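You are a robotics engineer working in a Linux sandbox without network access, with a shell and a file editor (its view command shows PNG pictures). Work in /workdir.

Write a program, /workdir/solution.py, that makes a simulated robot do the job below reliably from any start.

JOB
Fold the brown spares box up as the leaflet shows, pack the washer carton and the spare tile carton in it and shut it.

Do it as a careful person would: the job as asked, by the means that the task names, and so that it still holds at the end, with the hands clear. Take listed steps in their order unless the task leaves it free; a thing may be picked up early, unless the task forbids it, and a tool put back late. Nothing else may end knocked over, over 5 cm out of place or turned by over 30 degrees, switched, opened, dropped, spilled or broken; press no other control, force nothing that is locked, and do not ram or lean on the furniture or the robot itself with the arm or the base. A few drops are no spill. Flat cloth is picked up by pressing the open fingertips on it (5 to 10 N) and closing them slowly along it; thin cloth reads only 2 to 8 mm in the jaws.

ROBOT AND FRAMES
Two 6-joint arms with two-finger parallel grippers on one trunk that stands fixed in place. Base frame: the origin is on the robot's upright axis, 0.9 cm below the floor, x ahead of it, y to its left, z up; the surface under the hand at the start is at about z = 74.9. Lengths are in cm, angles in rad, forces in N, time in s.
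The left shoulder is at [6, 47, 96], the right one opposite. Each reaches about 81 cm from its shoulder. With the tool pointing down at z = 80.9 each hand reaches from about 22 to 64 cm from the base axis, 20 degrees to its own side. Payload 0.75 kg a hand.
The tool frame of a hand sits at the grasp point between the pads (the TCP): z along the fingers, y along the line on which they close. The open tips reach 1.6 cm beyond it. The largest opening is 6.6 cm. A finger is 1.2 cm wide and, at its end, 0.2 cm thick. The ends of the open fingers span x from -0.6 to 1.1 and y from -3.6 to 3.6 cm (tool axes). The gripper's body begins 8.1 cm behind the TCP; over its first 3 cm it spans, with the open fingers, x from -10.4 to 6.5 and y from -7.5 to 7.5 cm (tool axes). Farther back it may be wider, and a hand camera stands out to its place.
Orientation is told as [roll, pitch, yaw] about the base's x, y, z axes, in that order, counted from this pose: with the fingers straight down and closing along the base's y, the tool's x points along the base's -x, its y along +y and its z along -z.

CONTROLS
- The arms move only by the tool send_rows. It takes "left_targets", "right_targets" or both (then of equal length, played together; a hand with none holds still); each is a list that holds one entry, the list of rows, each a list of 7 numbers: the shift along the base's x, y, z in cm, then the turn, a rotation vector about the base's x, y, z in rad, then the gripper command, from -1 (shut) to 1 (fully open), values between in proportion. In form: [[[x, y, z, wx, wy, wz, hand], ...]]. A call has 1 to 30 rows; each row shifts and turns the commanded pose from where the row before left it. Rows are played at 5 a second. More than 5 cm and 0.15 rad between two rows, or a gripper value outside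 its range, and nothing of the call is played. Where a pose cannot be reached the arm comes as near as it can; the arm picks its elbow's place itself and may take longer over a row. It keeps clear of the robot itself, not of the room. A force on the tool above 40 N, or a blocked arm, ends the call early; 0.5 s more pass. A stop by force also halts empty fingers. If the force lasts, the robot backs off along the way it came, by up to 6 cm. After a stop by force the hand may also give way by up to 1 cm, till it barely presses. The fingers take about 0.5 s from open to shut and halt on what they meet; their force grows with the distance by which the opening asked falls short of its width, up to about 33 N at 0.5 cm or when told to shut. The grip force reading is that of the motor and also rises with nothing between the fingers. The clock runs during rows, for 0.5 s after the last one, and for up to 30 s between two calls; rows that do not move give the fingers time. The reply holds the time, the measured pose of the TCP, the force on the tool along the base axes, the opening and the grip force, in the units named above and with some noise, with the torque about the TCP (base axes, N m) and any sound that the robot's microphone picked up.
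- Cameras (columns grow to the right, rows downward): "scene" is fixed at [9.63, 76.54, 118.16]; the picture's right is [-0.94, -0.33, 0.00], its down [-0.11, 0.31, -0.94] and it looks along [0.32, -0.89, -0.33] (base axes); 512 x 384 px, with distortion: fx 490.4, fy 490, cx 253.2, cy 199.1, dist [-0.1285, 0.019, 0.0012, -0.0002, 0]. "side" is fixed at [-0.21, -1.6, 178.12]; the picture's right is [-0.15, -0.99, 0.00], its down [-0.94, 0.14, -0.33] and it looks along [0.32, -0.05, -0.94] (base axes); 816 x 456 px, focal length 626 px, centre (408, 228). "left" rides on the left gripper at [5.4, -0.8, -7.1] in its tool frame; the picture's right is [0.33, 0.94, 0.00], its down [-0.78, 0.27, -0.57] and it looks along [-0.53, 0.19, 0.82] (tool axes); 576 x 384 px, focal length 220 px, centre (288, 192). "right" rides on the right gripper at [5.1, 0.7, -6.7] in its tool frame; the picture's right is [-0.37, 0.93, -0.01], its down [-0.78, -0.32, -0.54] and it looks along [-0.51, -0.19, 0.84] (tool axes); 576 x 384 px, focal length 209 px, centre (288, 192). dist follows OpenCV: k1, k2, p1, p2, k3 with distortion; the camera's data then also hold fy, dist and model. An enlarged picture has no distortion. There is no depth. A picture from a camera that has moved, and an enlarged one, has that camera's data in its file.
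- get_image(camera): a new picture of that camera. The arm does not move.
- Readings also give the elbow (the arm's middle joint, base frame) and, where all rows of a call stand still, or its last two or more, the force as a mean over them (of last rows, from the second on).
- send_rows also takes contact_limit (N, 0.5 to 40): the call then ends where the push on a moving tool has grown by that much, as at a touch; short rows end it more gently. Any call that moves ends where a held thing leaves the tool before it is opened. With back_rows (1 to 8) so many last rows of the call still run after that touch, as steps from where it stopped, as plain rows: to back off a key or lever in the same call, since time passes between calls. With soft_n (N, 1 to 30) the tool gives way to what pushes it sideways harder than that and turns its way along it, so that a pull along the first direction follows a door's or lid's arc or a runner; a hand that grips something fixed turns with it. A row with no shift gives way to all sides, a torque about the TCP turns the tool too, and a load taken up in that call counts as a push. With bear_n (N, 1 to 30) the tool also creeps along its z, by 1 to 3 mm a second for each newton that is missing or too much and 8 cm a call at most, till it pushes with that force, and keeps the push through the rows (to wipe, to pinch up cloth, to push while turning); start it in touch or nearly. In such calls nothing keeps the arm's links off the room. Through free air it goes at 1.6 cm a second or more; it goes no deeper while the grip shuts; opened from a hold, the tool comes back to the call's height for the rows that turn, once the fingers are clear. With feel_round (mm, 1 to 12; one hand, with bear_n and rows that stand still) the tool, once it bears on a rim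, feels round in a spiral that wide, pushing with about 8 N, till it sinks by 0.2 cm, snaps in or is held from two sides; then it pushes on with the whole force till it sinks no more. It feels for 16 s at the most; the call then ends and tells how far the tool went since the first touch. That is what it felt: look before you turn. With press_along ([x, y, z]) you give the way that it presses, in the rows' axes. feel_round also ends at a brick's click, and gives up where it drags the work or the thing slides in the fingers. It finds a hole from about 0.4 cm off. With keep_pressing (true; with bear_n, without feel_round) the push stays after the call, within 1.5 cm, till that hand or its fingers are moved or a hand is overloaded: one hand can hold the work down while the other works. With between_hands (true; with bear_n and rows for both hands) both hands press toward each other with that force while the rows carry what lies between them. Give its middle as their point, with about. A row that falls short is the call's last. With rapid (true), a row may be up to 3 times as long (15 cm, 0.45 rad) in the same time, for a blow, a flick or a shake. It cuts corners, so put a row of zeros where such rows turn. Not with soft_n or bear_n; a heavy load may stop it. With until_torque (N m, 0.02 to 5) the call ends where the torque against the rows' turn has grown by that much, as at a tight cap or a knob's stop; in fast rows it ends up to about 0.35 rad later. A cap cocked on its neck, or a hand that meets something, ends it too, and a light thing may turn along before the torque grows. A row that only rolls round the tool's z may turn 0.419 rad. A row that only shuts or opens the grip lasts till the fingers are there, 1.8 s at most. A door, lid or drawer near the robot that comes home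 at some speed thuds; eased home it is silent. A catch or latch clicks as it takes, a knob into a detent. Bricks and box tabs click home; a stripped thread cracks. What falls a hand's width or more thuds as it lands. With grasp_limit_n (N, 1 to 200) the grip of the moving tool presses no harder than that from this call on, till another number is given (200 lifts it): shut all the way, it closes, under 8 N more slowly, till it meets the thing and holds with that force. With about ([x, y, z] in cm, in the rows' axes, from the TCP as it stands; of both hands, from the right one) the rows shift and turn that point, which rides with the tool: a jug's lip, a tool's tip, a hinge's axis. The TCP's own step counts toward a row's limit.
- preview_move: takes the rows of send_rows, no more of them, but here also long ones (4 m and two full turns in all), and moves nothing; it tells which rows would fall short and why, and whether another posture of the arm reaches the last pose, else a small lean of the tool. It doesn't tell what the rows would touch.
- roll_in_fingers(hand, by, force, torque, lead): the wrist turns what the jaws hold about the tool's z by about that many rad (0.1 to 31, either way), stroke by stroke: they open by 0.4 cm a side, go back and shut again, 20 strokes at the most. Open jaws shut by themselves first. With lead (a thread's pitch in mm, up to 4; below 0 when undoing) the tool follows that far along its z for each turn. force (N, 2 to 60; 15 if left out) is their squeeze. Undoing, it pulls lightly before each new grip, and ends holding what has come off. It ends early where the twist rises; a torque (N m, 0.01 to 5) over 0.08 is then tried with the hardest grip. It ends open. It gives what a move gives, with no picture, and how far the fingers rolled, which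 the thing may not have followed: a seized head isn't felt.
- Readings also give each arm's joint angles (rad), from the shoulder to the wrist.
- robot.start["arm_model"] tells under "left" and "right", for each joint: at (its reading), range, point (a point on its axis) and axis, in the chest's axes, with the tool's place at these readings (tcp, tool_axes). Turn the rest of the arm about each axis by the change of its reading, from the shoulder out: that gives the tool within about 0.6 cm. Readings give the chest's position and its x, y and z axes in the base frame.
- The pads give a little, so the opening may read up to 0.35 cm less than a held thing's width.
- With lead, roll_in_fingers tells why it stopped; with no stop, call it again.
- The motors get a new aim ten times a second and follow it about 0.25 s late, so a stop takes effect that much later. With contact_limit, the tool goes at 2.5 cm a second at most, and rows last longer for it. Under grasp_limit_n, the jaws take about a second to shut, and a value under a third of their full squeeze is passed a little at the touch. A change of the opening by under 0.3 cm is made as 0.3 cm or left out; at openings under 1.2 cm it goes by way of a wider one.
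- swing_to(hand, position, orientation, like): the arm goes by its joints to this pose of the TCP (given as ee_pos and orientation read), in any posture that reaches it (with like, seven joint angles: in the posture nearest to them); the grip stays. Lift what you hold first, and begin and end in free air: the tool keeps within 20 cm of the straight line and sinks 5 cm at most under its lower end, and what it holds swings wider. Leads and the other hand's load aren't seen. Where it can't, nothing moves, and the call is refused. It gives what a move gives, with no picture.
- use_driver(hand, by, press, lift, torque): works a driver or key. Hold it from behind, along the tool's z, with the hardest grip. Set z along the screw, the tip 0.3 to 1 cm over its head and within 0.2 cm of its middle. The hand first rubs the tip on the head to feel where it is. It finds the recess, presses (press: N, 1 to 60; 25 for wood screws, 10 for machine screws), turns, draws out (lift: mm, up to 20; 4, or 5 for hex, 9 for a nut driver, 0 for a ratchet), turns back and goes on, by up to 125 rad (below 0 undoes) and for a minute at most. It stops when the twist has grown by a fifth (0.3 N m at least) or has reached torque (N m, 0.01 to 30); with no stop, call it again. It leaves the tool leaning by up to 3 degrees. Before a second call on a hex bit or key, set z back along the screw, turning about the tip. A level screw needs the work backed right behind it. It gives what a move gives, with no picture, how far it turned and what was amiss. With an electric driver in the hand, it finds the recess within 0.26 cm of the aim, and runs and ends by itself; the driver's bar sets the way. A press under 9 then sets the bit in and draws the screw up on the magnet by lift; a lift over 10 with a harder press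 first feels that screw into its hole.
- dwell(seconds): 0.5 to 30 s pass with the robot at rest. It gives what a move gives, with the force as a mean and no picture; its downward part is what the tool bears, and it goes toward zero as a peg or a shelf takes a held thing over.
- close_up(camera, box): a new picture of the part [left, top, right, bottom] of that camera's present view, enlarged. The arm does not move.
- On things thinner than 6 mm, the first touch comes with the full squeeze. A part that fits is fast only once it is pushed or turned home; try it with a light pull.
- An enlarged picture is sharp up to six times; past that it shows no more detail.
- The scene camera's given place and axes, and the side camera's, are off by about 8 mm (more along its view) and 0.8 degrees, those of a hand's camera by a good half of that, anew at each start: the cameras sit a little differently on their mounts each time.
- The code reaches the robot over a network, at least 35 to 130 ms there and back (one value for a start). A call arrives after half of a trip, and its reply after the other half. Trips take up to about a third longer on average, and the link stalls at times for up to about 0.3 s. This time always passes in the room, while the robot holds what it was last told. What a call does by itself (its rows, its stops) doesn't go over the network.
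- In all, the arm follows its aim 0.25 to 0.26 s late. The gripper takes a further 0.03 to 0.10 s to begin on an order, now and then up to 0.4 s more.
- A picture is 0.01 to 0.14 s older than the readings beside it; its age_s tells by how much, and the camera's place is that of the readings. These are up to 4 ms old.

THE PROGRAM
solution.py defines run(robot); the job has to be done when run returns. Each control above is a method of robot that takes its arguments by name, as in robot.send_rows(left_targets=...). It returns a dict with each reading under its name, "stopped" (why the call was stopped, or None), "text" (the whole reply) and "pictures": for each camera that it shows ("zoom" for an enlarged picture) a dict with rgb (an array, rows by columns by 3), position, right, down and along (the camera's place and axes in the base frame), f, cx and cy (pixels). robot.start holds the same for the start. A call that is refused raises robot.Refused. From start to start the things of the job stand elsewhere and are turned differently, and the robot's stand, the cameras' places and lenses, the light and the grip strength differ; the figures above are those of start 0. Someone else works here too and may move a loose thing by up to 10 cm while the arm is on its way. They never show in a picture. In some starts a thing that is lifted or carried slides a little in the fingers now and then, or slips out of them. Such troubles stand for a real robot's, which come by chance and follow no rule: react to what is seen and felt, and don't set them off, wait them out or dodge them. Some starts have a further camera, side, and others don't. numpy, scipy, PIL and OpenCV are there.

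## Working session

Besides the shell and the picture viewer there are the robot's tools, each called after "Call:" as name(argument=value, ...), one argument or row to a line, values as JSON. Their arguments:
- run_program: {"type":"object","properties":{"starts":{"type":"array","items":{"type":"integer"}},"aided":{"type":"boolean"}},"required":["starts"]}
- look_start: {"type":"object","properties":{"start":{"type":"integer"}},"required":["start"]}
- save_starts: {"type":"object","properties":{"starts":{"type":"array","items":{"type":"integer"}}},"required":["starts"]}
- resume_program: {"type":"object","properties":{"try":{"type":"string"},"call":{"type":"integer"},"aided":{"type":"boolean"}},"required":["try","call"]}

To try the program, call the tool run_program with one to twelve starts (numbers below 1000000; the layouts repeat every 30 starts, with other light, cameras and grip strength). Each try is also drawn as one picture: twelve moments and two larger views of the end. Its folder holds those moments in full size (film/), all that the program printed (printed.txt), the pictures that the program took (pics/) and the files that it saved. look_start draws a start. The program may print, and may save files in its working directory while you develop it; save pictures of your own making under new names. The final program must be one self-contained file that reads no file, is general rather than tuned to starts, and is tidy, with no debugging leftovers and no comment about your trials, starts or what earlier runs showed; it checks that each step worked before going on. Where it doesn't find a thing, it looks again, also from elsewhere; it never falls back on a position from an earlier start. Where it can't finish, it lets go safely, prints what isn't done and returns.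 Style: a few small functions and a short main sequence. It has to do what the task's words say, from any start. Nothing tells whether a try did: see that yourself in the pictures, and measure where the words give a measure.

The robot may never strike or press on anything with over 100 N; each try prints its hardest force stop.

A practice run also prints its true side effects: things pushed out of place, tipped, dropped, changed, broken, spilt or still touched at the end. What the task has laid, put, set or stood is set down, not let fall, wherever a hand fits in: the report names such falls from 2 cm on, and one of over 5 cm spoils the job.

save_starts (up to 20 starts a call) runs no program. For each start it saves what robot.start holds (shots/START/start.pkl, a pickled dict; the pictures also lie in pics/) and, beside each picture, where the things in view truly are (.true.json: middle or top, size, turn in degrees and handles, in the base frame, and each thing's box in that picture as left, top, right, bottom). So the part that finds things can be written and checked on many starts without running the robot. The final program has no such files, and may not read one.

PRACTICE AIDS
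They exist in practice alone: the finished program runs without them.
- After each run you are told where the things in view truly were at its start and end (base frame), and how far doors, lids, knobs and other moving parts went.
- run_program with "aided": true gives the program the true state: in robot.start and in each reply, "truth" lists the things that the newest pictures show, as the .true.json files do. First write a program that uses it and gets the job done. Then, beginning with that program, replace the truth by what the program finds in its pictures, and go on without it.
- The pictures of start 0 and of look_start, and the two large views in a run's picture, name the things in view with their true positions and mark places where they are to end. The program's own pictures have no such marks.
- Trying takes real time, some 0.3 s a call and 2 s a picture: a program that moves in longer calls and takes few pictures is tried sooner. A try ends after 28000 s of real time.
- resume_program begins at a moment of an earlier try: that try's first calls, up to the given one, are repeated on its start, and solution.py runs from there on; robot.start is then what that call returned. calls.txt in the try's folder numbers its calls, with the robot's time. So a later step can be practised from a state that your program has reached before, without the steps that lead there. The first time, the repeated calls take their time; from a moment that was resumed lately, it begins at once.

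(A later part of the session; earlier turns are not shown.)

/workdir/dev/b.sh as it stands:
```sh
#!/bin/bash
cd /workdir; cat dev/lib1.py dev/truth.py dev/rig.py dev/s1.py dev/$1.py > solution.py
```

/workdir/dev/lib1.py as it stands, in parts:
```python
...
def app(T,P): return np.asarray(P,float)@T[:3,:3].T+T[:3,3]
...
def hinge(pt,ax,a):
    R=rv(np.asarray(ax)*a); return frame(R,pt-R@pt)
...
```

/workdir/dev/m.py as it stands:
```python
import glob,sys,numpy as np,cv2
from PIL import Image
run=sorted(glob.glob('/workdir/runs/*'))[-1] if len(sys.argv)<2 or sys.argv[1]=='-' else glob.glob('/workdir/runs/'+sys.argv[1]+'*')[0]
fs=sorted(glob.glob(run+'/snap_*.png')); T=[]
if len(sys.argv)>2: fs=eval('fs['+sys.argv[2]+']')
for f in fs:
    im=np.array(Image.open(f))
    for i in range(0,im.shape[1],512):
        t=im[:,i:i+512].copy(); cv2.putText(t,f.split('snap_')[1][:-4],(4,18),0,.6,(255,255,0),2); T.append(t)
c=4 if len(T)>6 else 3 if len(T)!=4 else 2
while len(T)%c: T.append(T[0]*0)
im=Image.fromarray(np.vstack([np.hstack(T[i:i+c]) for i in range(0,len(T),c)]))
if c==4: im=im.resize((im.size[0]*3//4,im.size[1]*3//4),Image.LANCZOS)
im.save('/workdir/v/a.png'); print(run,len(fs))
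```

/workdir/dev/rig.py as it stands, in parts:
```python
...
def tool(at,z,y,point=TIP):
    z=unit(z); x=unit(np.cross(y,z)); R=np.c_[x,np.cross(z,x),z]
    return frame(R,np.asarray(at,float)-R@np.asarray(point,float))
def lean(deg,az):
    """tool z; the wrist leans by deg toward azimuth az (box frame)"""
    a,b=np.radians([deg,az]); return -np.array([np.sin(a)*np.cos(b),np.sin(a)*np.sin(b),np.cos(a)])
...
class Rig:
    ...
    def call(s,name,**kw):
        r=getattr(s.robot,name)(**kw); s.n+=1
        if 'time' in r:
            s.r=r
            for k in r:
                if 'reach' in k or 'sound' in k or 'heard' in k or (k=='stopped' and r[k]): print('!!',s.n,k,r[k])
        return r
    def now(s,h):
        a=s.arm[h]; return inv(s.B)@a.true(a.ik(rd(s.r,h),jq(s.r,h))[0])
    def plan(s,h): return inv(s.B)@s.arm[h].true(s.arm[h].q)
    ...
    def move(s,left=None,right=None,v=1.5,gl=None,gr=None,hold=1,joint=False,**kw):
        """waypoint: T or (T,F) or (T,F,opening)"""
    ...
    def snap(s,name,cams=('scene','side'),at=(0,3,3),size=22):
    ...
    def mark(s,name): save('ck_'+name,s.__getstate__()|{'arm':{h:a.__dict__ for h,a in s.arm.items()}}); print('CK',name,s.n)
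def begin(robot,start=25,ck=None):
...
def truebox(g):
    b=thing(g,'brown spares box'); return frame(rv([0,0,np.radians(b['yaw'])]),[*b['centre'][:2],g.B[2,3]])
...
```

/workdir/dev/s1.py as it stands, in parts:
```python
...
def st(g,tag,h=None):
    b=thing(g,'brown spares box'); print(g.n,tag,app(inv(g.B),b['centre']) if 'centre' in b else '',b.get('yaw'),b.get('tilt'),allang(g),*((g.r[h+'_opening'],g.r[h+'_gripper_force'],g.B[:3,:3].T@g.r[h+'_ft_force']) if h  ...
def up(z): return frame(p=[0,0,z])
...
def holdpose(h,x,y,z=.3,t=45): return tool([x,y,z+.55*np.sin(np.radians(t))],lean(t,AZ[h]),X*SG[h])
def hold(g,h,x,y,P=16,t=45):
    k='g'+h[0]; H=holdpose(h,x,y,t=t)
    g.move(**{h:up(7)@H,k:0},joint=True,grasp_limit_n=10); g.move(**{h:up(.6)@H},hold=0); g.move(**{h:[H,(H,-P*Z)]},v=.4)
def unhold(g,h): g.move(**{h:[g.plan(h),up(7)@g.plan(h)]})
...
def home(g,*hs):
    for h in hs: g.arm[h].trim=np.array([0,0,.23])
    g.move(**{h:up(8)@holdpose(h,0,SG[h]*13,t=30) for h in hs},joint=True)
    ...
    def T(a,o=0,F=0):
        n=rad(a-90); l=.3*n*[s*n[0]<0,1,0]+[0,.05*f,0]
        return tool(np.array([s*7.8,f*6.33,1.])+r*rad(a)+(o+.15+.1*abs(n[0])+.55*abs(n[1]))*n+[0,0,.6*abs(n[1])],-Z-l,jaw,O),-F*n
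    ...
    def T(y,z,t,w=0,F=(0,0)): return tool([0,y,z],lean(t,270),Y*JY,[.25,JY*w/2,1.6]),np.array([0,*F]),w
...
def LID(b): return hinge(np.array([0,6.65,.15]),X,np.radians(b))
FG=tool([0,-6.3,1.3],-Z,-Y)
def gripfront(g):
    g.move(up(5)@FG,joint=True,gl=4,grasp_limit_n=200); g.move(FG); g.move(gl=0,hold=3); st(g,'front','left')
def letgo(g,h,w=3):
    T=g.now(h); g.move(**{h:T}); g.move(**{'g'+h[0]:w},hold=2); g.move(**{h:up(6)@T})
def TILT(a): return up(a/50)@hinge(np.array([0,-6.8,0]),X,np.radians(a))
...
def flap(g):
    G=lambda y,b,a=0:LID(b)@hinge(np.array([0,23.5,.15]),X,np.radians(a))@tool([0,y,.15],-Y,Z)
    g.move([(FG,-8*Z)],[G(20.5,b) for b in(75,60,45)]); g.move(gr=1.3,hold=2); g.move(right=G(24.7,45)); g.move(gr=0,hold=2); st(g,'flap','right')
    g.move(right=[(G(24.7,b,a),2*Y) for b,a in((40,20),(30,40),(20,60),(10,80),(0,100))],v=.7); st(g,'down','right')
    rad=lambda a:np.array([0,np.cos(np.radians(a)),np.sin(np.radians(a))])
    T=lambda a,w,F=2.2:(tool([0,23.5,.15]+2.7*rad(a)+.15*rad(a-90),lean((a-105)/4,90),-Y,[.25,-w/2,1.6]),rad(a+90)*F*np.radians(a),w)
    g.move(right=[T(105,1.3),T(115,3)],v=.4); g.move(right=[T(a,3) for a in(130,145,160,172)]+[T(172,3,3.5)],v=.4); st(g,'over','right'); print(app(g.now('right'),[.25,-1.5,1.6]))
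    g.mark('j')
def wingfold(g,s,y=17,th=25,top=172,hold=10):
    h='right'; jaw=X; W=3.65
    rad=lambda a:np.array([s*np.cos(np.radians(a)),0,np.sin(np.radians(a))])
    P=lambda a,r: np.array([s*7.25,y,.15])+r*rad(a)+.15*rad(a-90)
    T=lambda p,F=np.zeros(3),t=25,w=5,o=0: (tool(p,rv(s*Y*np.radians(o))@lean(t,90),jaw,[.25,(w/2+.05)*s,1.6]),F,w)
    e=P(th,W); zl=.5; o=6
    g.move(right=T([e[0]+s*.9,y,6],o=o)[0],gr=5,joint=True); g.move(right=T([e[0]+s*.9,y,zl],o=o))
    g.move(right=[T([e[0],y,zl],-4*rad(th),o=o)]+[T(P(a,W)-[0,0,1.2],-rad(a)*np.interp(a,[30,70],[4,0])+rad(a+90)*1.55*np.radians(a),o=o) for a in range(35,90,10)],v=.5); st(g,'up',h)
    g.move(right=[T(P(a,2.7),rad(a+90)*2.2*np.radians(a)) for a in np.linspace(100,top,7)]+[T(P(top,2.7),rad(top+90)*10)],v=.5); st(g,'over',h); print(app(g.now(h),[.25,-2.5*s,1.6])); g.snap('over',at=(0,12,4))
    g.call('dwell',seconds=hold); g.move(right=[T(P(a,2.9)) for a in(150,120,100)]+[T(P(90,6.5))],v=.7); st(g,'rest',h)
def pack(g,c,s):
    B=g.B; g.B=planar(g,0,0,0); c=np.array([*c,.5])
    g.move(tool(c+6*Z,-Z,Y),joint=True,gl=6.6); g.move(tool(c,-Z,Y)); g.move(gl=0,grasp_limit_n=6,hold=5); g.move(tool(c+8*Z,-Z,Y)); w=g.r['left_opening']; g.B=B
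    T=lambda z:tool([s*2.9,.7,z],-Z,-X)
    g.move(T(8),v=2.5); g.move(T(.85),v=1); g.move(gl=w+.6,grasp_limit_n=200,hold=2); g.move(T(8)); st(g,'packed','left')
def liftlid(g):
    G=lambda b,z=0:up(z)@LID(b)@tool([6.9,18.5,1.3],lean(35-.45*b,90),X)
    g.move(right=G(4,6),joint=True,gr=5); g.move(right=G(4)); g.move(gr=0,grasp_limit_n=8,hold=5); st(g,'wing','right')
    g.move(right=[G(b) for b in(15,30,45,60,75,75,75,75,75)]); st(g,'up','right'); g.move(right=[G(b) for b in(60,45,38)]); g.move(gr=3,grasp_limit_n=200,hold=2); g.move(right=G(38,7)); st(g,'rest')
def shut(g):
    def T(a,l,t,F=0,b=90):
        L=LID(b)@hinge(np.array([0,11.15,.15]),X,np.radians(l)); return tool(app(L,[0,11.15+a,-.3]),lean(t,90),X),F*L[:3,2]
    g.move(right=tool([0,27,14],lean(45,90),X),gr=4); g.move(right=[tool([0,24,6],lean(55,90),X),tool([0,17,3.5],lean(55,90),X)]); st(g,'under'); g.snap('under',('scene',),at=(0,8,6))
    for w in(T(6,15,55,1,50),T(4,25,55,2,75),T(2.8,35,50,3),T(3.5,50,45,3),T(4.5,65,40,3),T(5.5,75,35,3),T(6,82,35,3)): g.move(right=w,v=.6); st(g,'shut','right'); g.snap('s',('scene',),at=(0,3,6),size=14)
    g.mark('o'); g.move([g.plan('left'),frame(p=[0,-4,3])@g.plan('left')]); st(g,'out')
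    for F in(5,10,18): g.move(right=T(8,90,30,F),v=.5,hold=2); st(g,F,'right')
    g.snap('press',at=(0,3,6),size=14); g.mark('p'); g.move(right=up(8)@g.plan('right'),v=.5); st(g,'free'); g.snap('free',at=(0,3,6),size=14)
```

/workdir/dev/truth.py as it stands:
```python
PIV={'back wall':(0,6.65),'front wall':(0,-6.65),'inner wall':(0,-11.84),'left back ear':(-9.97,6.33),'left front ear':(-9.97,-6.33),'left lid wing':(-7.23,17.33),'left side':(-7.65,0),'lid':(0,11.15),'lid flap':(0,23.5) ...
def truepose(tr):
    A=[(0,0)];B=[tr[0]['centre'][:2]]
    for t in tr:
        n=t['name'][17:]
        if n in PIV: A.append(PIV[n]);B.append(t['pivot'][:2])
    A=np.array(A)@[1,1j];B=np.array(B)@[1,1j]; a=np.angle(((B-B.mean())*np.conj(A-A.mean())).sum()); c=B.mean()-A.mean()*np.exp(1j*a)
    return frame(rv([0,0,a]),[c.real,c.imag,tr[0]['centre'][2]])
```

Call:
resume_program(
  try="051_start25",
  call=278,
  aided=true,
)

```text
start 25: the program crashed; ended at 871 s after 25 calls; force stops 0; side effects: spares box roll is still touched; spares box right dust is still touched; picture: runs/052_start25/film.png
truly, at the start (base frame, cm): brown spares box middle [33.1, -1.1, 73.2], turned -98.0 degrees; washer carton middle [30.9, 19.5, 74.0], turned 36.0 degrees; brown spares box inside top [33.2, -1.1, 73.3], turned -98.0 degrees; spare tile carton middle [42.1, 13.7, 74.0], turned 139.0 degrees; brown spares box right side middle [31.6, -10.9, 73.2], turned to -0.0 degrees (shut 90.0, open 0.0); brown spares box back wall middle [41.9, -2.4, 73.2], turned to -0.0 degrees (shut 90.0, open 0.0); brown spares box right back ear middle [40.4, -12.1, 73.2], turned to 0.0 degrees (shut 90.0, open 0.0); brown spares box front wall middle [24.2, 0.3, 73.2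], turned to -0.0 degrees (shut 90.0, open 0.0); brown spares box right front ear middle [22.5, -9.5, 73.2], turned to -0.0 degrees (shut 90.0, open 0.0); brown spares box wall top middle [21.7, 0.6, 73.2], turned to -0.0 degrees (shut 90.0, open 0.0); brown spares box left side middle [34.5, 8.8, 73.2], turned to -0.0 degrees (shut 90.0, open 0.0); brown spares box left back ear middle [43.3, 7.4, 73.2], turned to 0.0 degrees (shut 90.0, open 0.0); brown spares box lid middle [50.2, -3.6, 73.2], turned to -0.0 degrees (shut 90.0, open 0.0); brown spares box right lid wing middle [49.2, -12.4, 73.2], turned to 0.0 degrees (shut 90.0, open 0.0); brown spares box inner wall middle [19.2, 1.0, 73.2], turned to 0.0 degrees (shut 90.0, open 0.0); leaflet middle [62.8, 29.7, 86.3], turned -92.0 degrees
truly, at the end (base frame, cm): brown spares box middle [35.6, 4.7, 73.2], turned 176.0 degrees; washer carton middle [32.6, 3.7, 74.3], turned -95.0 degrees; spare tile carton middle [38.2, 3.4, 74.3], turned 85.0 degrees; brown spares box right lid wing middle [27.3, -12.1, 76.1], turned to 90.5 degrees (shut 90.0, open 0.0); brown spares box wall top middle [36.1, 11.1, 77.7], turned to 81.5 degrees (shut 90.0, open 0.0); brown spares box inner wall middle [36.0, 10.7, 75.5], turned to 97.5 degrees (shut 90.0, open 0.0); brown spares box front wall middle [36.1, 11.4, 75.4], turned to 89.5 degrees (shut 90.0, open 0.0); brown spares box lid middle [34.5, -12.5, 74.4], turned to -0.5 degrees (shut 90.0, open 0.0); brown spares box lid flap middle [34.1, -18.0, 76.7], turned to 102.6 degrees (shut 90.0, open 0.0); brown spares box right side middle [28.0, 5.2, 75.4], turned to 90.2 degrees (shut 90.0, open 0.0); brown spares box left side middle [43.3, 4.2, 75.4], turned to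 88.8 degrees (shut 90.0, open 0.0); brown spares box right back ear middle [30.1, -1.3, 75.4], turned to 87.7 degrees (shut 90.0, open 0.0); brown spares box back wall middle [35.0, -4.2, 73.4], turned to 6.8 degrees (shut 90.0, open 0.0); brown spares box left lid wing middle [41.3, -13.1, 76.0], turned to 103.5 degrees (shut 90.0, open 0.0); brown spares box left back ear middle [40.3, -2.1, 75.5], turned to 85.7 degrees (shut 90.0, open 0.0); yellow float middle [25.5, -32.8, 74.5], turned -76.0 degrees
truly, parts that move: brown spares box right side turns from 90 (shut) to 0 (open) degrees: -0 at the start, -0 to 90.2 on the way, 90.2 at the end; brown spares box back wall turns from 90 (shut) to 0 (open) degrees: -0 at the start, -2.1 to 82.4 on the way, 6.8 at the end; brown spares box right back ear turns from 90 (shut) to 0 (open) degrees: 0 at the start, 0 to 89.1 on the way, 87.7 at the end; brown spares box front wall turns from 90 (shut) to 0 (open) degrees: -0 at the start, -0 to 90.5 on the way, 89.5 at the end; brown spares box right front ear turns from 90 (shut) to 0 (open) degrees: -0 at the start, -0 to -0 on the way, -0 at the end; brown spares box wall top turns from 90 (shut) to 0 (open) degrees: -0 at the start, -0 to 81.9 on the way, 81.5 at the end; brown spares box left side turns from 90 (shut) to 0 (open) degrees: -0 at the start, -0 to 88.8 on the way, 88.8 at the end; brown spares box left back ear turns from 90 (shut) to 0 (open) degrees: 0 at the start, 0 to 88.9 on the way, 85.7 at the end
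287 packed [0.   0.   0.15] 176.0 0 BW=7 FW=89 IW=98 LBE=86 LLW=104 LS=89 LF=104 RBE=88 RLW=103 RS=90 WT=82 5.35 0.1 [-0.13  0.49 -2.6 ]
296 packed [0.   0.   0.15] 176.0 0 BW=7 FW=89 IW=98 LBE=86 LLW=104 LS=89 LF=104 RBE=88 RLW=103 RS=90 WT=82 4.64 0.0 [-0.01  0.2  -2.3 ]
CK n 296
resync right [ 0.16 -0.21 -0.31  0.    0.01  0.  ]
302 wing [0.   0.   0.15] 176.0 0 BW=7 FW=90 IW=98 LBE=86 LLW=104 LS=89 LF=103 RBE=88 RLW=90 RS=90 WT=82 0.22 14.7 [0.15 2.12 1.8 ]
IK right 7.05 [ 1.18  1.16  0.54 -0.34  2.18 -0.4 ]
IK right 8.88 [ 1.19  1.05  0.54 -0.35  2.08 -0.39]
IK right 10.27 [ 1.2   1.03  0.54 -0.36  2.05 -0.39]
IK right 11.66 [ 1.21  1.02  0.54 -0.37  2.04 -0.38]
IK right 13.07 [ 1.22  1.02  0.54 -0.39  2.04 -0.38]
IK right 14.47 [ 1.23  1.02  0.54 -0.4   2.03 -0.38]
IK right 15.87 [ 1.24  1.01  0.54 -0.41  2.03 -0.38]
IK right 15.87 [ 1.24  1.01  0.54 -0.41  2.03 -0.38]
IK right 15.87 [ 1.24  1.01  0.54 -0.41  2.03 -0.38]
IK right 15.87 [ 1.24  1.01  0.54 -0.41  2.03 -0.38]
IK right 15.87 [ 1.24  1.01  0.54 -0.41  2.03 -0.38]
Traceback (most recent call last):
  File "solution.py", line 336, in run
    liftlid(g); g.mark('n2'); shut(g)
    ~~~~~~~^^^
  File "solution.py", line 323, in liftlid
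    g.move(right=[G(b) for b in(15,30,45,60,75,75,75,75,75)]); st(g,'up','right'); g.move(right=[G(b) for b in(60,45,38)]); g.move(gr=3,grasp_limit_n=200,hold=2); g.move(right=G(38,7)); st(g,'rest')
    ~~~~~~^^^^^^^^^^^^^^^^^^^^^^^^^^^^^^^^^^^^^^^^^^^^^^^^^^^
  File "solution.py", line 138, in move
    s.send({h:Q[h][1:]+[Q[h][-1]]*hold for h in Q},**kw)
    ~~~~~~^^^^^^^^^^^^^^^^^^^^^^^^^^^^^^^^^^^^^^^^^^^^^^
  File "solution.py", line 105, in send
    r=s.call('send_rows',**{h+'_targets':[[s.arm[h].row(*q) for q in Q[h][i:i+30]]] for h in Q},**kw)
  File "solution.py", line 87, in call
    r=getattr(s.robot,name)(**kw); s.n+=1
Refused: row 19 steps farther than a row can; nothing moved
```

```bash
cd /workdir && python3 dev/m.py; head -5 runs/052*/printed.txt
```

```text
287 packed [0.   0.   0.15] 176.0 0 BW=7 FW=89 IW=98 LBE=86 LLW=104 LS=89 LF=104 RBE=88 RLW=103 RS=90 WT=82 5.35 0.1 [-0.13  0.49 -2.6 ]
296 packed [0.   0.   0.15] 176.0 0 BW=7 FW=89 IW=98 LBE=86 LLW=104 LS=89 LF=104 RBE=88 RLW=103 RS=90 WT=82 4.64 0.0 [-0.01  0.2  -2.3 ]
CK n 296
resync right [ 0.16 -0.21 -0.31  0.    0.01  0.  ]
302 wing [0.   0.   0.15] 176.0 0 BW=7 FW=90 IW=98 LBE=86 LLW=104 LS=89 LF=103 RBE=88 RLW=90 RS=90 WT=82 0.22 14.7 [0.15 2.12 1.8 ]Traceback (most recent call last):
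  File "/workdir/dev/m.py", line 12, in <module>
    im=Image.fromarray(np.vstack([np.hstack(T[i:i+c]) for i in range(0,len(T),c)]))
                       ~~~~~~~~~^^^^^^^^^^^^^^^^^^^^^^^^^^^^^^^^^^^^^^^^^^^^^^^^^^
    return _nx.concatenate(arrs, 0, dtype=dtype, casting=casting)
           ~~~~~~~~~~~~~~~^^^^^^^^^^^^^^^^^^^^^^^^^^^^^^^^^^^^^^^
ValueError: need at least one array to concatenate
```

View /workdir/v/a.png

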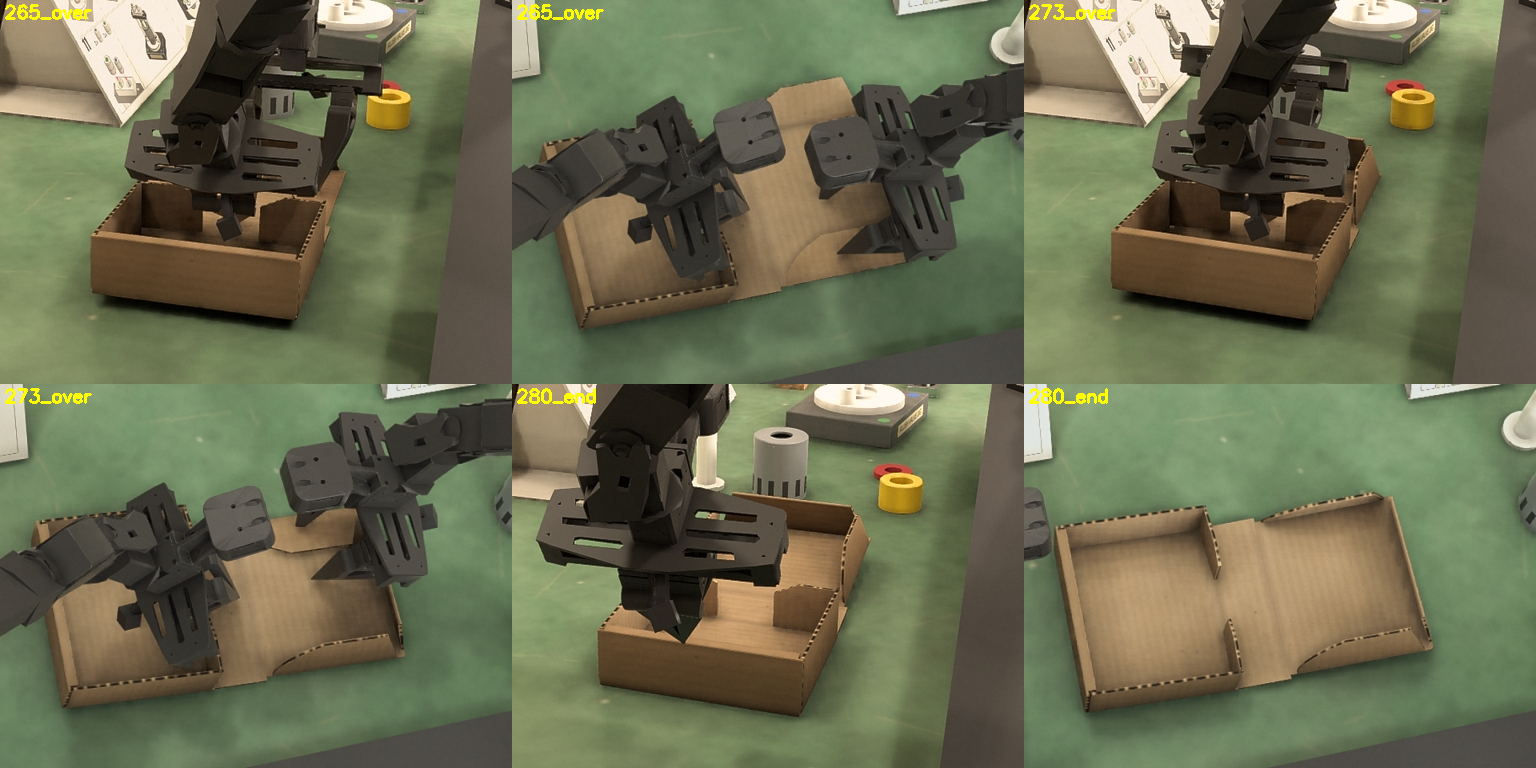

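```bash
cd /workdir && sed -i 's/lean(35-.45\*b,90)/lean(35+.65*b,90)/' dev/s1.py; cat > dev/e17.py <<'E'
def run(robot):
    g=begin(robot,ck='052_start25/ck_n'); g.B=truebox(g)
    H=holdpose('left',0,-5.9,4.85,28); g.move(up(5)@H,joint=True,gl=3.5); g.move([H,(H,-12*Z)],v=.7)
    liftlid(g); g.mark('n2'); shut(g)
E
dev/b.sh e17
```

```text
(no output)
```

Call:
resume_program(
  try="052_start25",
  call=296,
  aided=true,
)

```text
start 25: the program ran to its end; ended at 915 s after 37 calls; force stops 0; side effects: none; picture: runs/053_start25/film.png
truly, at the start (base frame, cm): brown spares box middle [33.1, -1.1, 73.2], turned -98.0 degrees; washer carton middle [30.9, 19.5, 74.0], turned 36.0 degrees; brown spares box inside top [33.2, -1.1, 73.3], turned -98.0 degrees; spare tile carton middle [42.1, 13.7, 74.0], turned 139.0 degrees; brown spares box right side middle [31.6, -10.9, 73.2], turned to -0.0 degrees (shut 90.0, open 0.0); brown spares box back wall middle [41.9, -2.4, 73.2], turned to -0.0 degrees (shut 90.0, open 0.0); brown spares box right back ear middle [40.4, -12.1, 73.2], turned to 0.0 degrees (shut 90.0, open 0.0); brown spares box front wall middle [24.2, 0.3, 73.2], turned to -0.0 degrees (shut 90.0, open 0.0); brown spares box right front ear middle [22.5, -9.5, 73.2], turned to -0.0 degrees (shut 90.0, open 0.0); brown spares box wall top middle [21.7, 0.6, 73.2], turned to -0.0 degrees (shut 90.0, open 0.0); brown spares box left side middle [34.5, 8.8, 73.2], turned to -0.0 degrees (shut 90.0, open 0.0); brown spares box left back ear middle [43.3, 7.4, 73.2], turned to 0.0 degrees (shut 90.0, open 0.0); brown spares box lid middle [50.2, -3.6, 73.2], turned to -0.0 degrees (shut 90.0, open 0.0); brown spares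 box right lid wing middle [49.2, -12.4, 73.2], turned to 0.0 degrees (shut 90.0, open 0.0); brown spares box inner wall middle [19.2, 1.0, 73.2], turned to 0.0 degrees (shut 90.0, open 0.0); leaflet middle [62.8, 29.7, 86.3], turned -92.0 degrees
truly, at the end (base frame, cm): brown spares box middle [36.0, 5.2, 73.2], turned 175.0 degrees; washer carton middle [32.9, 4.3, 74.3], turned -97.0 degrees; brown spares box inside top [36.0, 5.0, 73.3], turned 175.0 degrees; spare tile carton middle [38.5, 3.8, 74.3], turned 84.0 degrees; brown spares box wall top middle [36.6, 11.5, 77.7], turned to 81.5 degrees (shut 90.0, open 0.0); brown spares box front wall middle [36.6, 11.8, 75.4], turned to 89.4 degrees (shut 90.0, open 0.0); brown spares box inner wall middle [36.5, 11.1, 75.5], turned to 97.5 degrees (shut 90.0, open 0.0); brown spares box right front ear middle [31.8, 11.9, 75.4], turned to 89.6 degrees (shut 90.0, open 0.0); brown spares box left front ear middle [41.4, 11.0, 75.5], turned to 89.6 degrees (shut 90.0, open 0.0); brown spares box right side middle [28.4, 5.9, 75.4], turned to 90.1 degrees (shut 90.0, open 0.0); brown spares box left side middle [43.7, 4.5, 75.4], turned to 88.8 degrees (shut 90.0, open 0.0); brown spares box right back ear middle [30.3, -0.8, 75.4], turned to 87.8 degrees (shut 90.0, open 0.0); brown spares box left back ear middle [40.5, -1.8, 75.5], turned to 85.8 degrees (shut 90.0, open 0.0); brown spares box back wall middle [35.2, -3.4, 74.4], turned to 32.4 degrees (shut 90.0, open 0.0); brown spares box lid middle [34.5, -11.4, 75.3], turned to -34.7 degrees (shut 90.0, open 0.0); brown spares box right lid wing middle [27.3, -11.1, 77.0], turned to 89.6 degrees (shut 90.0, open 0.0)
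truly, parts that move: brown spares box right side turns from 90 (shut) to 0 (open) degrees: -0 at the start, -0 to 90.2 on the way, 90.1 at the end; brown spares box back wall turns from 90 (shut) to 0 (open) degrees: -0 at the start, -0 to 90.7 on the way, 32.4 at the end; brown spares box right back ear turns from 90 (shut) to 0 (open) degrees: 0 at the start, 0 to 93.1 on the way, 87.8 at the end; brown spares box front wall turns from 90 (shut) to 0 (open) degrees: -0 at the start, -0 to 90.6 on the way, 89.4 at the end; brown spares box right front ear turns from 90 (shut) to 0 (open) degrees: -0 at the start, -0 to 89.6 on the way, 89.6 at the end; brown spares box wall top turns from 90 (shut) to 0 (open) degrees: -0 at the start, -0 to 81.5 on the way, 81.5 at the end; brown spares box left side turns from 90 (shut) to 0 (open) degrees: -0 at the start, -0 to 88.8 on the way, 88.8 at the end; brown spares box left back ear turns from 90 (shut) to 0 (open) degrees: 0 at the start, 0 to 92.9 on the way, 85.8 at the end
resync right [ 0.18 -0.25 -0.29  0.    0.01 -0.  ]
303 wing [0.   0.   0.15] 176.0 0 BW=6 FW=89 IW=98 LBE=86 LLW=104 LS=89 L=-1 LF=104 RBE=88 RLW=91 RS=90 WT=82 0.22 15.3 [2.39 3.07 1.6 ]
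304 up [-0.35 -0.73  0.85] 173.0 6 BW=91 FW=91 IW=98 LBE=93 LLW=104 LS=89 L=-58 LF=102 RBE=93 RLW=89 RS=90 WT=82 0.24 16.0 [ 5.72 14.23  0.2 ]
307 rest [-0.46 -0.53  0.15] 175.0 0 BW=39 FW=89 IW=98 LBE=86 LLW=104 LS=89 L=-27 LF=101 RBE=88 RLW=90 RS=90 WT=82
CK n2 307
309 under [-0.46 -0.63  0.15] 175.0 0 BW=32 FW=89 IW=98 LBE=86 LLW=104 LS=89 L=-38 LF=107 RBE=88 RLW=90 RS=90 WT=82
311 shut [-0.46 -0.63  0.15] 175.0 0 BW=32 FW=89 IW=98 LBE=86 LLW=104 LS=89 L=-35 LF=104 RBE=88 RLW=90 RS=90 WT=82 4.03 0.1 [ 0.11 -0.09 -3.7 ]
313 shut [-0.46 -0.63  0.15] 175.0 0 BW=32 FW=89 IW=98 LBE=86 LLW=104 LS=89 L=-35 LF=104 RBE=88 RLW=90 RS=90 WT=82 4.03 0.1 [2.54 3.79 0.6 ]
315 shut [-0.46 -0.63  0.15] 175.0 0 BW=32 FW=89 IW=98 LBE=86 LLW=104 LS=89 L=-35 LF=104 RBE=88 RLW=90 RS=90 WT=82 4.03 0.2 [2.1  2.95 1.7 ]
317 shut [-0.46 -0.63  0.15] 175.0 0 BW=32 FW=89 IW=98 LBE=86 LLW=104 LS=89 L=-35 LF=104 RBE=88 RLW=90 RS=90 WT=82 4.03 0.2 [2.65 3.69 1.2 ]
319 shut [-0.46 -0.63  0.15] 175.0 0 BW=32 FW=89 IW=98 LBE=86 LLW=104 LS=89 L=-35 LF=104 RBE=88 RLW=90 RS=90 WT=82 4.03 0.0 [2.27 3.37 1.9 ]
321 shut [-0.46 -0.63  0.15] 175.0 0 BW=32 FW=89 IW=98 LBE=86 LLW=104 LS=89 L=-35 LF=104 RBE=88 RLW=90 RS=90 WT=82 4.03 0.0 [3.1  4.43 1.3 ]
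323 shut [-0.46 -0.63  0.15] 175.0 0 BW=32 FW=89 IW=98 LBE=86 LLW=104 LS=89 L=-35 LF=104 RBE=88 RLW=90 RS=90 WT=82 4.03 0.1 [2.96 3.61 1.4 ]
CK o 324
325 out [-0.46 -0.53  0.15] 175.0 0 BW=32 FW=89 IW=98 LBE=86 LLW=104 LS=89 L=-35 LF=104 RBE=88 RLW=90 RS=90 WT=82
326 5 [-0.46 -0.53  0.15] 175.0 0 BW=32 FW=89 IW=98 LBE=86 LLW=104 LS=89 L=-35 LF=104 RBE=88 RLW=90 RS=90 WT=82 4.03 0.1 [2.76 5.   1.4 ]
327 10 [-0.46 -0.53  0.15] 175.0 0 BW=32 FW=89 IW=98 LBE=86 LLW=104 LS=89 L=-35 LF=104 RBE=88 RLW=90 RS=90 WT=82 4.03 0.0 [-0.85 -0.76  1.8 ]
328 18 [-0.36 -0.53  0.05] 175.0 0 BW=32 FW=89 IW=98 LBE=86 LLW=104 LS=89 L=-35 LF=104 RBE=88 RLW=90 RS=90 WT=82 4.05 0.8 [0.89 1.67 6.2 ]
CK p 330
331 free [-0.36 -0.53  0.15] 175.0 0 BW=32 FW=89 IW=98 LBE=86 LLW=104 LS=89 L=-35 RBE=88 RFE=90 RLW=90 RS=90 WT=82
```

```bash
cd /workdir && python3 dev/m.py
```

```text
/workdir/runs/053_start25 10
```

View /workdir/v/a.png

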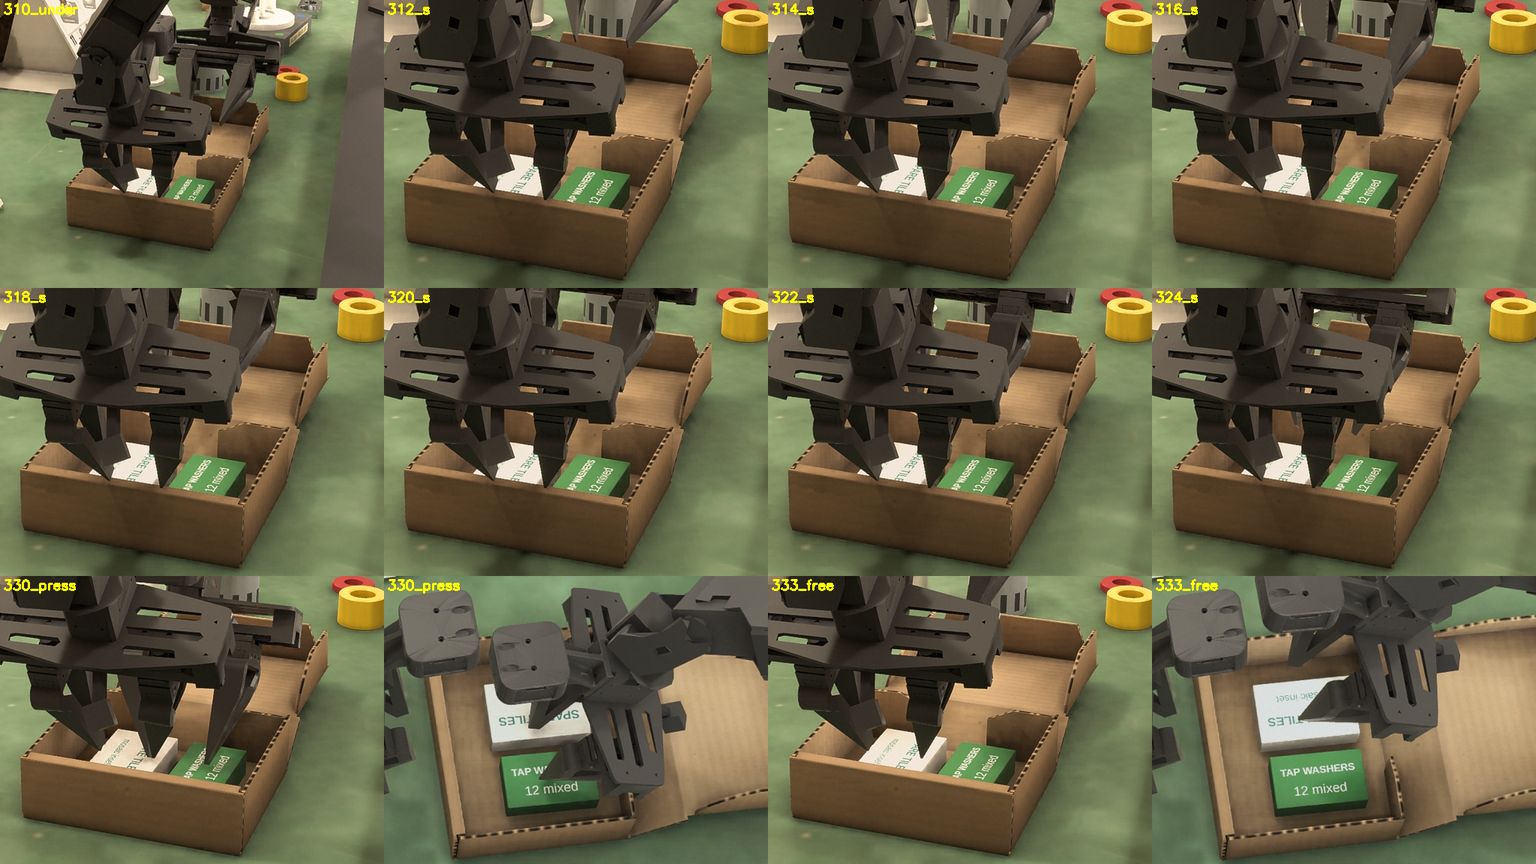

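```bash
cd /workdir && python3 - <<'E'
s=open('dev/s1.py').read()
i=s.index('def liftlid('); j=s.index('def shut(')
s=s[:i]+'''def liftlid(g):
    U=lambda y,z,t=55:tool([0,y,z],lean(t,90),X)
    g.move(right=U(27,8,45),joint=True,gr=4); gripfront(g); g.move(TILT(11)@FG); g.move(right=[U(24,2.5),U(19,1.5)]); g.move(FG,v=.5); st(g,'under'); g.snap('under',('scene',),at=(0,8,6))
    letgo(g,'left'); H=holdpose('left',0,-5.9,4.85,28); g.move(up(3)@H,joint=True,gl=3.5); g.move([H,(H,-12*Z)],v=.7); st(g,'held')
'''+s[j:]
i=s.index("    g.move(right=tool([0,27,14]"); j=s.index("    for w in(T(6,15")
s=s[:i]+s[j:]
s=s.replace("T(6,15,55,1,50)","T(5,10,55,1,40)")
open('dev/s1.py','w').write(s)
E
cat > dev/e17.py <<'E'
def run(robot):
    g=begin(robot,ck='052_start25/ck_n'); g.B=truebox(g)
    liftlid(g); g.mark('n2'); shut(g)
E
dev/b.sh e17
```

```text
(no output)
```

Call:
resume_program(
  try="052_start25",
  call=296,
  aided=true,
)

```text
start 25: the program ran to its end; ended at 911 s after 38 calls; force stops 0; side effects: spares box lid is still touched; picture: runs/054_start25/film.png
truly, at the start (base frame, cm): brown spares box middle [33.1, -1.1, 73.2], turned -98.0 degrees; washer carton middle [30.9, 19.5, 74.0], turned 36.0 degrees; brown spares box inside top [33.2, -1.1, 73.3], turned -98.0 degrees; spare tile carton middle [42.1, 13.7, 74.0], turned 139.0 degrees; brown spares box right side middle [31.6, -10.9, 73.2], turned to -0.0 degrees (shut 90.0, open 0.0); brown spares box back wall middle [41.9, -2.4, 73.2], turned to -0.0 degrees (shut 90.0, open 0.0); brown spares box right back ear middle [40.4, -12.1, 73.2], turned to 0.0 degrees (shut 90.0, open 0.0); brown spares box front wall middle [24.2, 0.3, 73.2], turned to -0.0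 degrees (shut 90.0, open 0.0); brown spares box right front ear middle [22.5, -9.5, 73.2], turned to -0.0 degrees (shut 90.0, open 0.0); brown spares box wall top middle [21.7, 0.6, 73.2], turned to -0.0 degrees (shut 90.0, open 0.0); brown spares box left side middle [34.5, 8.8, 73.2], turned to -0.0 degrees (shut 90.0, open 0.0); brown spares box left back ear middle [43.3, 7.4, 73.2], turned to 0.0 degrees (shut 90.0, open 0.0); brown spares box lid middle [50.2, -3.6, 73.2], turned to -0.0 degrees (shut 90.0, open 0.0); brown spares box right lid wing middle [49.2, -12.4, 73.2], turned to 0.0 degrees (shut 90.0, open 0.0); brown spares box inner wall middle [19.2, 1.0, 73.2], turned to 0.0 degrees (shut 90.0, open 0.0); leaflet middle [62.8, 29.7, 86.3], turned -92.0 degrees
truly, at the end (base frame, cm): brown spares box middle [35.4, 6.0, 73.2], turned 179.0 degrees; washer carton middle [32.3, 4.9, 74.3], turned -93.0 degrees; brown spares box inside top [35.4, 5.8, 73.3], turned 179.0 degrees; spare tile carton middle [38.0, 4.9, 74.3], turned 88.0 degrees; brown spares box lid flap middle [35.4, 7.9, 84.7], turned to 101.4 degrees (shut 90.0, open 0.0); brown spares box wall top middle [35.5, 12.4, 77.7], turned to 82.0 degrees (shut 90.0, open 0.0); brown spares box lid middle [35.3, 2.6, 81.9], turned to 60.0 degrees (shut 90.0, open 0.0); brown spares box front wall middle [35.5, 12.7, 75.4], turned to 89.4 degrees (shut 90.0, open 0.0); brown spares box inner wall middle [35.5, 12.0, 75.5], turned to 97.0 degrees (shut 90.0, open 0.0); brown spares box left lid wing middle [42.1, 3.8, 80.9], turned to 103.4 degrees (shut 90.0, open 0.0); brown spares box right front ear middle [30.7, 12.5, 75.4], turned to 89.6 degrees (shut 90.0, open 0.0); brown spares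 box right lid wing middle [28.5, 4.1, 80.9], turned to 103.1 degrees (shut 90.0, open 0.0); brown spares box back wall middle [35.2, -1.2, 75.4], turned to 75.1 degrees (shut 90.0, open 0.0); brown spares box left side middle [43.0, 5.8, 75.4], turned to 89.7 degrees (shut 90.0, open 0.0); brown spares box left back ear middle [40.3, -0.5, 75.4], turned to 88.5 degrees (shut 90.0, open 0.0); brown spares box right back ear middle [30.1, -0.3, 75.4], turned to 88.6 degrees (shut 90.0, open 0.0)
truly, parts that move: brown spares box right side turns from 90 (shut) to 0 (open) degrees: -0 at the start, -0 to 90.2 on the way, 90.1 at the end; brown spares box back wall turns from 90 (shut) to 0 (open) degrees: -0 at the start, -0 to 90.7 on the way, 75.1 at the end; brown spares box right back ear turns from 90 (shut) to 0 (open) degrees: 0 at the start, 0 to 93 on the way, 88.6 at the end; brown spares box front wall turns from 90 (shut) to 0 (open) degrees: -0 at the start, -0 to 90.6 on the way, 89.4 at the end; brown spares box right front ear turns from 90 (shut) to 0 (open) degrees: -0 at the start, -0 to 89.6 on the way, 89.6 at the end; brown spares box wall top turns from 90 (shut) to 0 (open) degrees: -0 at the start, -0 to 82.2 on the way, 82 at the end; brown spares box left side turns from 90 (shut) to 0 (open) degrees: -0 at the start, -0 to 89.7 on the way, 89.7 at the end; brown spares box left back ear turns from 90 (shut) to 0 (open) degrees: 0 at the start, 0 to 92.7 on the way, 88.5 at the end
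301 front [ 0.01 -0.1   0.15] 176.0 0 FW=90 IW=98 LBE=86 LLW=104 LS=89 LF=104 RBE=88 RLW=103 RS=90 WT=82 0.84 33.1 [-0.04 -0.81  5.2 ]
304 under [0.   0.   0.15] 176.0 0 BW=23 FW=90 IW=98 LBE=86 LLW=104 LS=89 LF=104 RBE=88 RLW=103 RS=90 WT=82
311 held [0.   0.   0.15] 176.0 0 BW=23 FW=89 IW=97 LBE=86 LLW=104 LS=89 L=1 LF=104 RBE=88 RLW=103 RS=90 WT=82
CK n2 311
312 shut [0.   0.   0.15] 176.0 0 BW=47 FW=89 IW=97 LBE=86 LLW=104 LS=89 L=4 LF=104 RBE=88 RLW=103 RS=90 WT=82 4.05 0.1 [-0.78  1.05 -2.5 ]
314 shut [0.   0.   0.15] 176.0 0 BW=85 FW=89 IW=97 LBE=89 LLW=104 LS=89 L=5 LF=104 RBE=89 RLW=103 RS=90 WT=82 4.05 0.1 [1.58 4.62 0.5 ]
316 shut [0.   0.   0.15] 176.0 0 BW=91 FW=89 IW=97 LBE=90 LLW=103 LS=89 L=26 LF=104 RBE=90 RLW=103 RS=90 WT=82 4.05 0.0 [1.19 7.4  3.3 ]
318 shut [0.   0.   0.15] 176.0 1 BW=91 FW=90 IW=97 LBE=90 LLW=103 LS=89 L=44 LF=104 RBE=90 RLW=103 RS=90 WT=82 4.05 0.1 [2.82 9.82 2.7 ]
320 shut [-0.09 -0.11  0.15] 177.0 0 BW=91 FW=90 IW=97 LBE=93 LLW=103 LS=89 L=65 LF=104 RBE=93 RLW=103 RS=90 WT=82 4.05 0.0 [1.25 6.5  3.6 ]
322 shut [-0.09 -0.11  0.15] 177.0 0 BW=91 FW=91 IW=97 LBE=93 LLW=103 LS=89 L=78 LF=104 RBE=93 RLW=103 RS=90 WT=82 4.05 0.4 [1.22 5.5  3.1 ]
324 shut [-0.09 -0.11  0.15] 177.0 0 BW=91 FW=91 IW=97 LBE=93 LLW=103 LS=89 L=87 LF=103 RBE=93 RLW=103 RS=90 WT=82 4.05 0.4 [2.77 4.81 3.9 ]
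CK o 325
326 out [-0.09 -0.11  0.15] 177.0 0 BW=91 FW=89 IW=97 LBE=92 LLW=103 LS=89 L=87 LF=103 RBE=92 RLW=103 RS=90 WT=82
327 5 [-0.08 -1.71  0.15] 179.0 0 BW=91 FW=89 IW=97 LBE=92 LLW=103 LS=90 L=93 LF=103 RBE=92 RLW=103 RS=90 WT=82 4.05 0.1 [3.47 7.76 6.9 ]
328 10 [-0.08 -1.71  0.15] 179.0 0 BW=91 FW=89 IW=97 LBE=92 LLW=103 LS=90 L=93 LF=104 RBE=92 RLW=103 RS=90 WT=82 4.05 0.0 [ 0.44  5.14 12.6 ]
329 18 [-0.08 -1.71  0.15] 179.0 0 BW=91 FW=89 IW=97 LBE=92 LLW=103 LS=90 L=93 LF=104 RBE=92 RLW=103 RS=90 WT=82 4.05 0.0 [-2.41 -1.37 17.4 ]
CK p 331
332 free [ 0.29 -1.28  0.15] 179.0 0 BW=75 FW=89 IW=97 LBE=88 LLW=103 LS=90 L=60 LF=101 RBE=89 RFE=90 RLW=103 WT=82
```

```bash
cd /workdir && python3 dev/m.py
```

```text
/workdir/runs/054_start25 10
```

View /workdir/v/a.png

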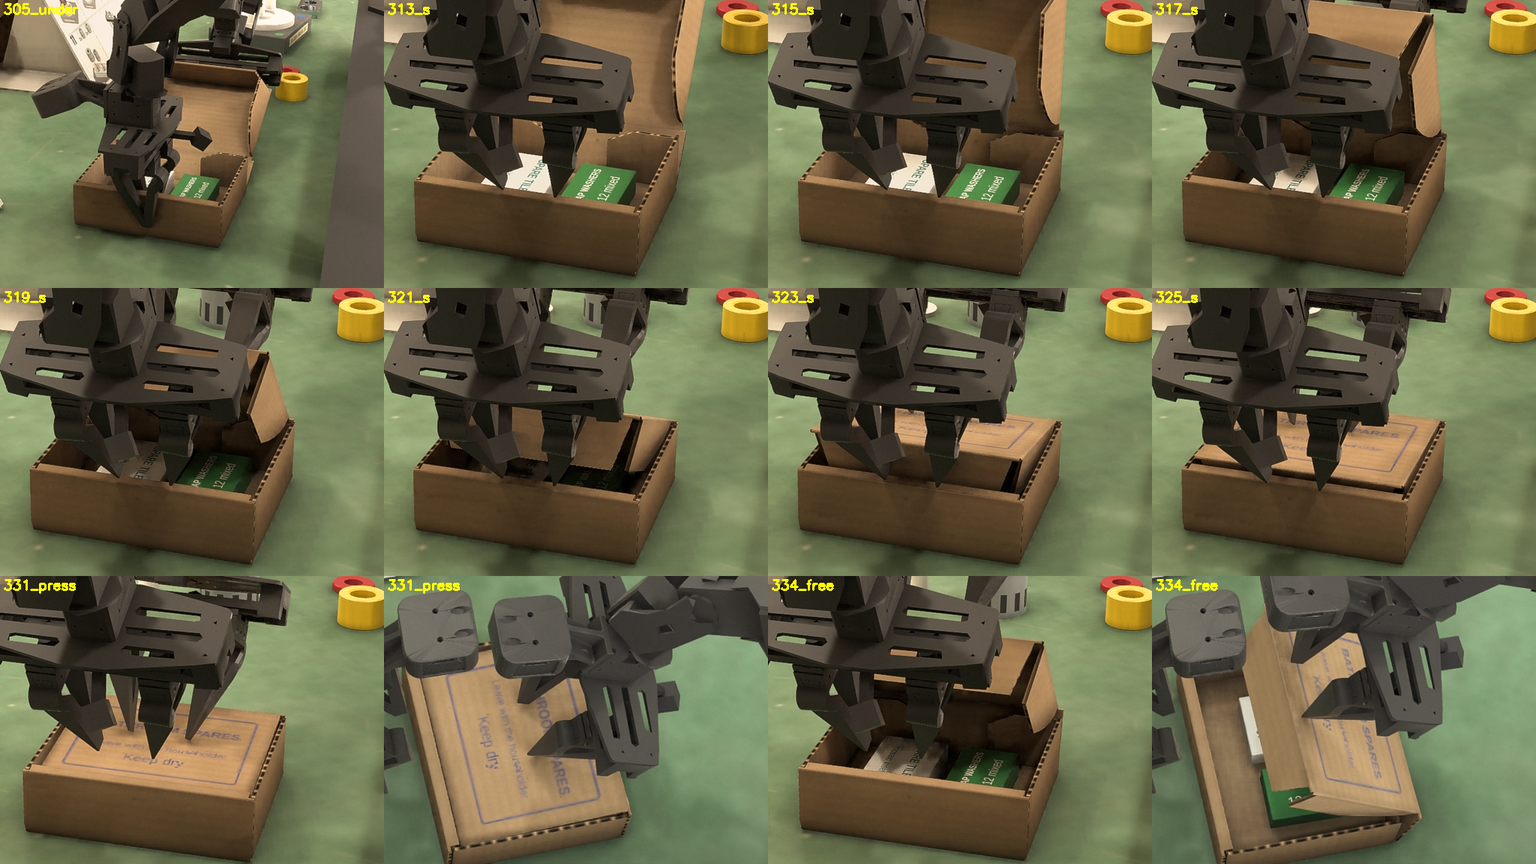

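```bash
cd /workdir && python3 - <<'E'
s=open('dev/s1.py').read()
i=s.index("    rad=lambda a:np.array([0,np.cos"); j=s.index('def wingfold(')
s=s[:i]+s[j:]
s=s.replace("rad(a+90)*2.2*np.radians(a)) for a in np.linspace(100,top,7)]+[T(P(top,2.7),rad(top+90)*10)]","rad(a+90)*1.8*np.radians(a)) for a in np.linspace(100,top,7)]").replace("; g.snap('over',at=(0,12,4))\n    g.call","\n    g.call")
i=s.index('def liftlid(')
s=s[:i]+'''def U(y,z,t,w=0,F=(0,0)): return tool([0,y,z],lean(t,90),-Y,[.25,w/2+.1,1.6]),np.array([0,*F]),w
def liftlid(g):
    g.move(right=U(27,10,42)[0],joint=True,gr=0); gripfront(g); g.move(TILT(14)@FG); g.move(right=[U(24,6,42),U(19.5,4.8,42)]); g.move(FG,U(15.5,4.8,48),v=.5); st(g,'under'); g.snap('under',('scene',),at=(0,8,6))
    letgo(g,'left'); H=holdpose('left',0,-6,4.85,45); g.move(up(3)@H,joint=True,gl=3.5); g.move([H,(H,-12*Z)],v=.7); st(g,'held')
def shut(g):
    def T(a,l,t,w,F=0,b=90):
        L=LID(b)@hinge(np.array([0,11.15,.15]),X,np.radians(l)); return U(*app(L,[0,11.15+a,0])[1:],t,w,F*L[1:3,2])
    def C(e,F=(0,0)):
        e=np.radians(e); d=np.array([-np.cos(e),np.sin(e)]); o=np.array([6.65+.15*d[1],4.8])-[6.8,3.2]; a=-o@d+np.sqrt((o@d)**2-o@o+6.7**2); p=o+a*d
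        return U(*(p+[6.8,3.2]),np.degrees(np.arctan2(p[1],-p[0])),6.6,F)
    def L(y,z,F=(0,0)): return tool([0,y,z],lean(40,270),-X,[-.3,0,1.6]),np.array([0,*F])
    def P(e,th,F=0,o=0,r=2.4):
        H=LID(90)@hinge(np.array([0,11.15,.15]),X,np.radians(90-e))@hinge(np.array([0,23.5,.15]),X,np.radians(th)); return L(*app(H,[0,23.5+r,-o])[1:],F*H[1:3,2])
    def s(t): st(g,t); print(app(g.now('left'),[-.3,0,1.6]),*app(g.now('right'),[[.25,3.4,1.6],[.25,-3.3,1.6]])); g.snap(t,('scene',),at=(0,3,6),size=14)
    g.move(right=[T(4,5,52,3,1,75),T(3,30,50,6.6,2),T(4.5,55,45,6.6,1.5)],v=.6); s('a')
    g.move([g.plan('left'),L(-10.5,7)]); g.move(L(-9.5,10.5),C(23,(-.5,-2))); s('b')
    g.move([P(23,58,0,1.5),P(23,58),P(23,75,3),P(23,93,5)],[C(23,(-.5,-2))]*2+[C(23,(-2.5,-1)),C(23,(-4.5,-1))],v=.4); s('c')
    g.move(L(-5.9,5.5,(4,-1)),C(14,(-4,-3)),v=.4); s('d')
    g.move(L(-5.6,5.5,(5,-1)),C(12,(-5,-5)),v=.4); s('e'); g.mark('o')
    g.move(L(-6.2,5.5,(0,-1)),C(5,(-1,-8)),v=.4); s('f')
    g.move(L(-10,8)); g.move(right=C(-1,(0,-10)),hold=3); s('g'); g.mark('p'); g.move(right=up(8)@g.plan('right'),v=.5); s('free'); g.call('dwell',seconds=30); s('later')
'''
open('dev/s1.py','w').write(s)
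E
cat > dev/e17.py <<'E'
def run(robot):
    g=begin(robot,ck='051_start25/ck_i'); flap(g)
    letgo(g,'left'); hold(g,'left',0,9.3,P=22,t=42); letgo(g,'right',5); st(g,'flap'); g.B=truebox(g)
    wingfold(g,1,hold=1); wingfold(g,-1,hold=3); g.move(right=tool([5,30,22],lean(20,90),X),joint=True); unhold(g,'left'); home(g,'left'); g.B=truebox(g)
    pack(g,(40.8,30.2),-1); pack(g,(29.8,30.1),1); g.B=truebox(g); g.mark('n')
    liftlid(g); g.mark('n2'); shut(g)
E
dev/b.sh e17
```

```text
(no output)
```

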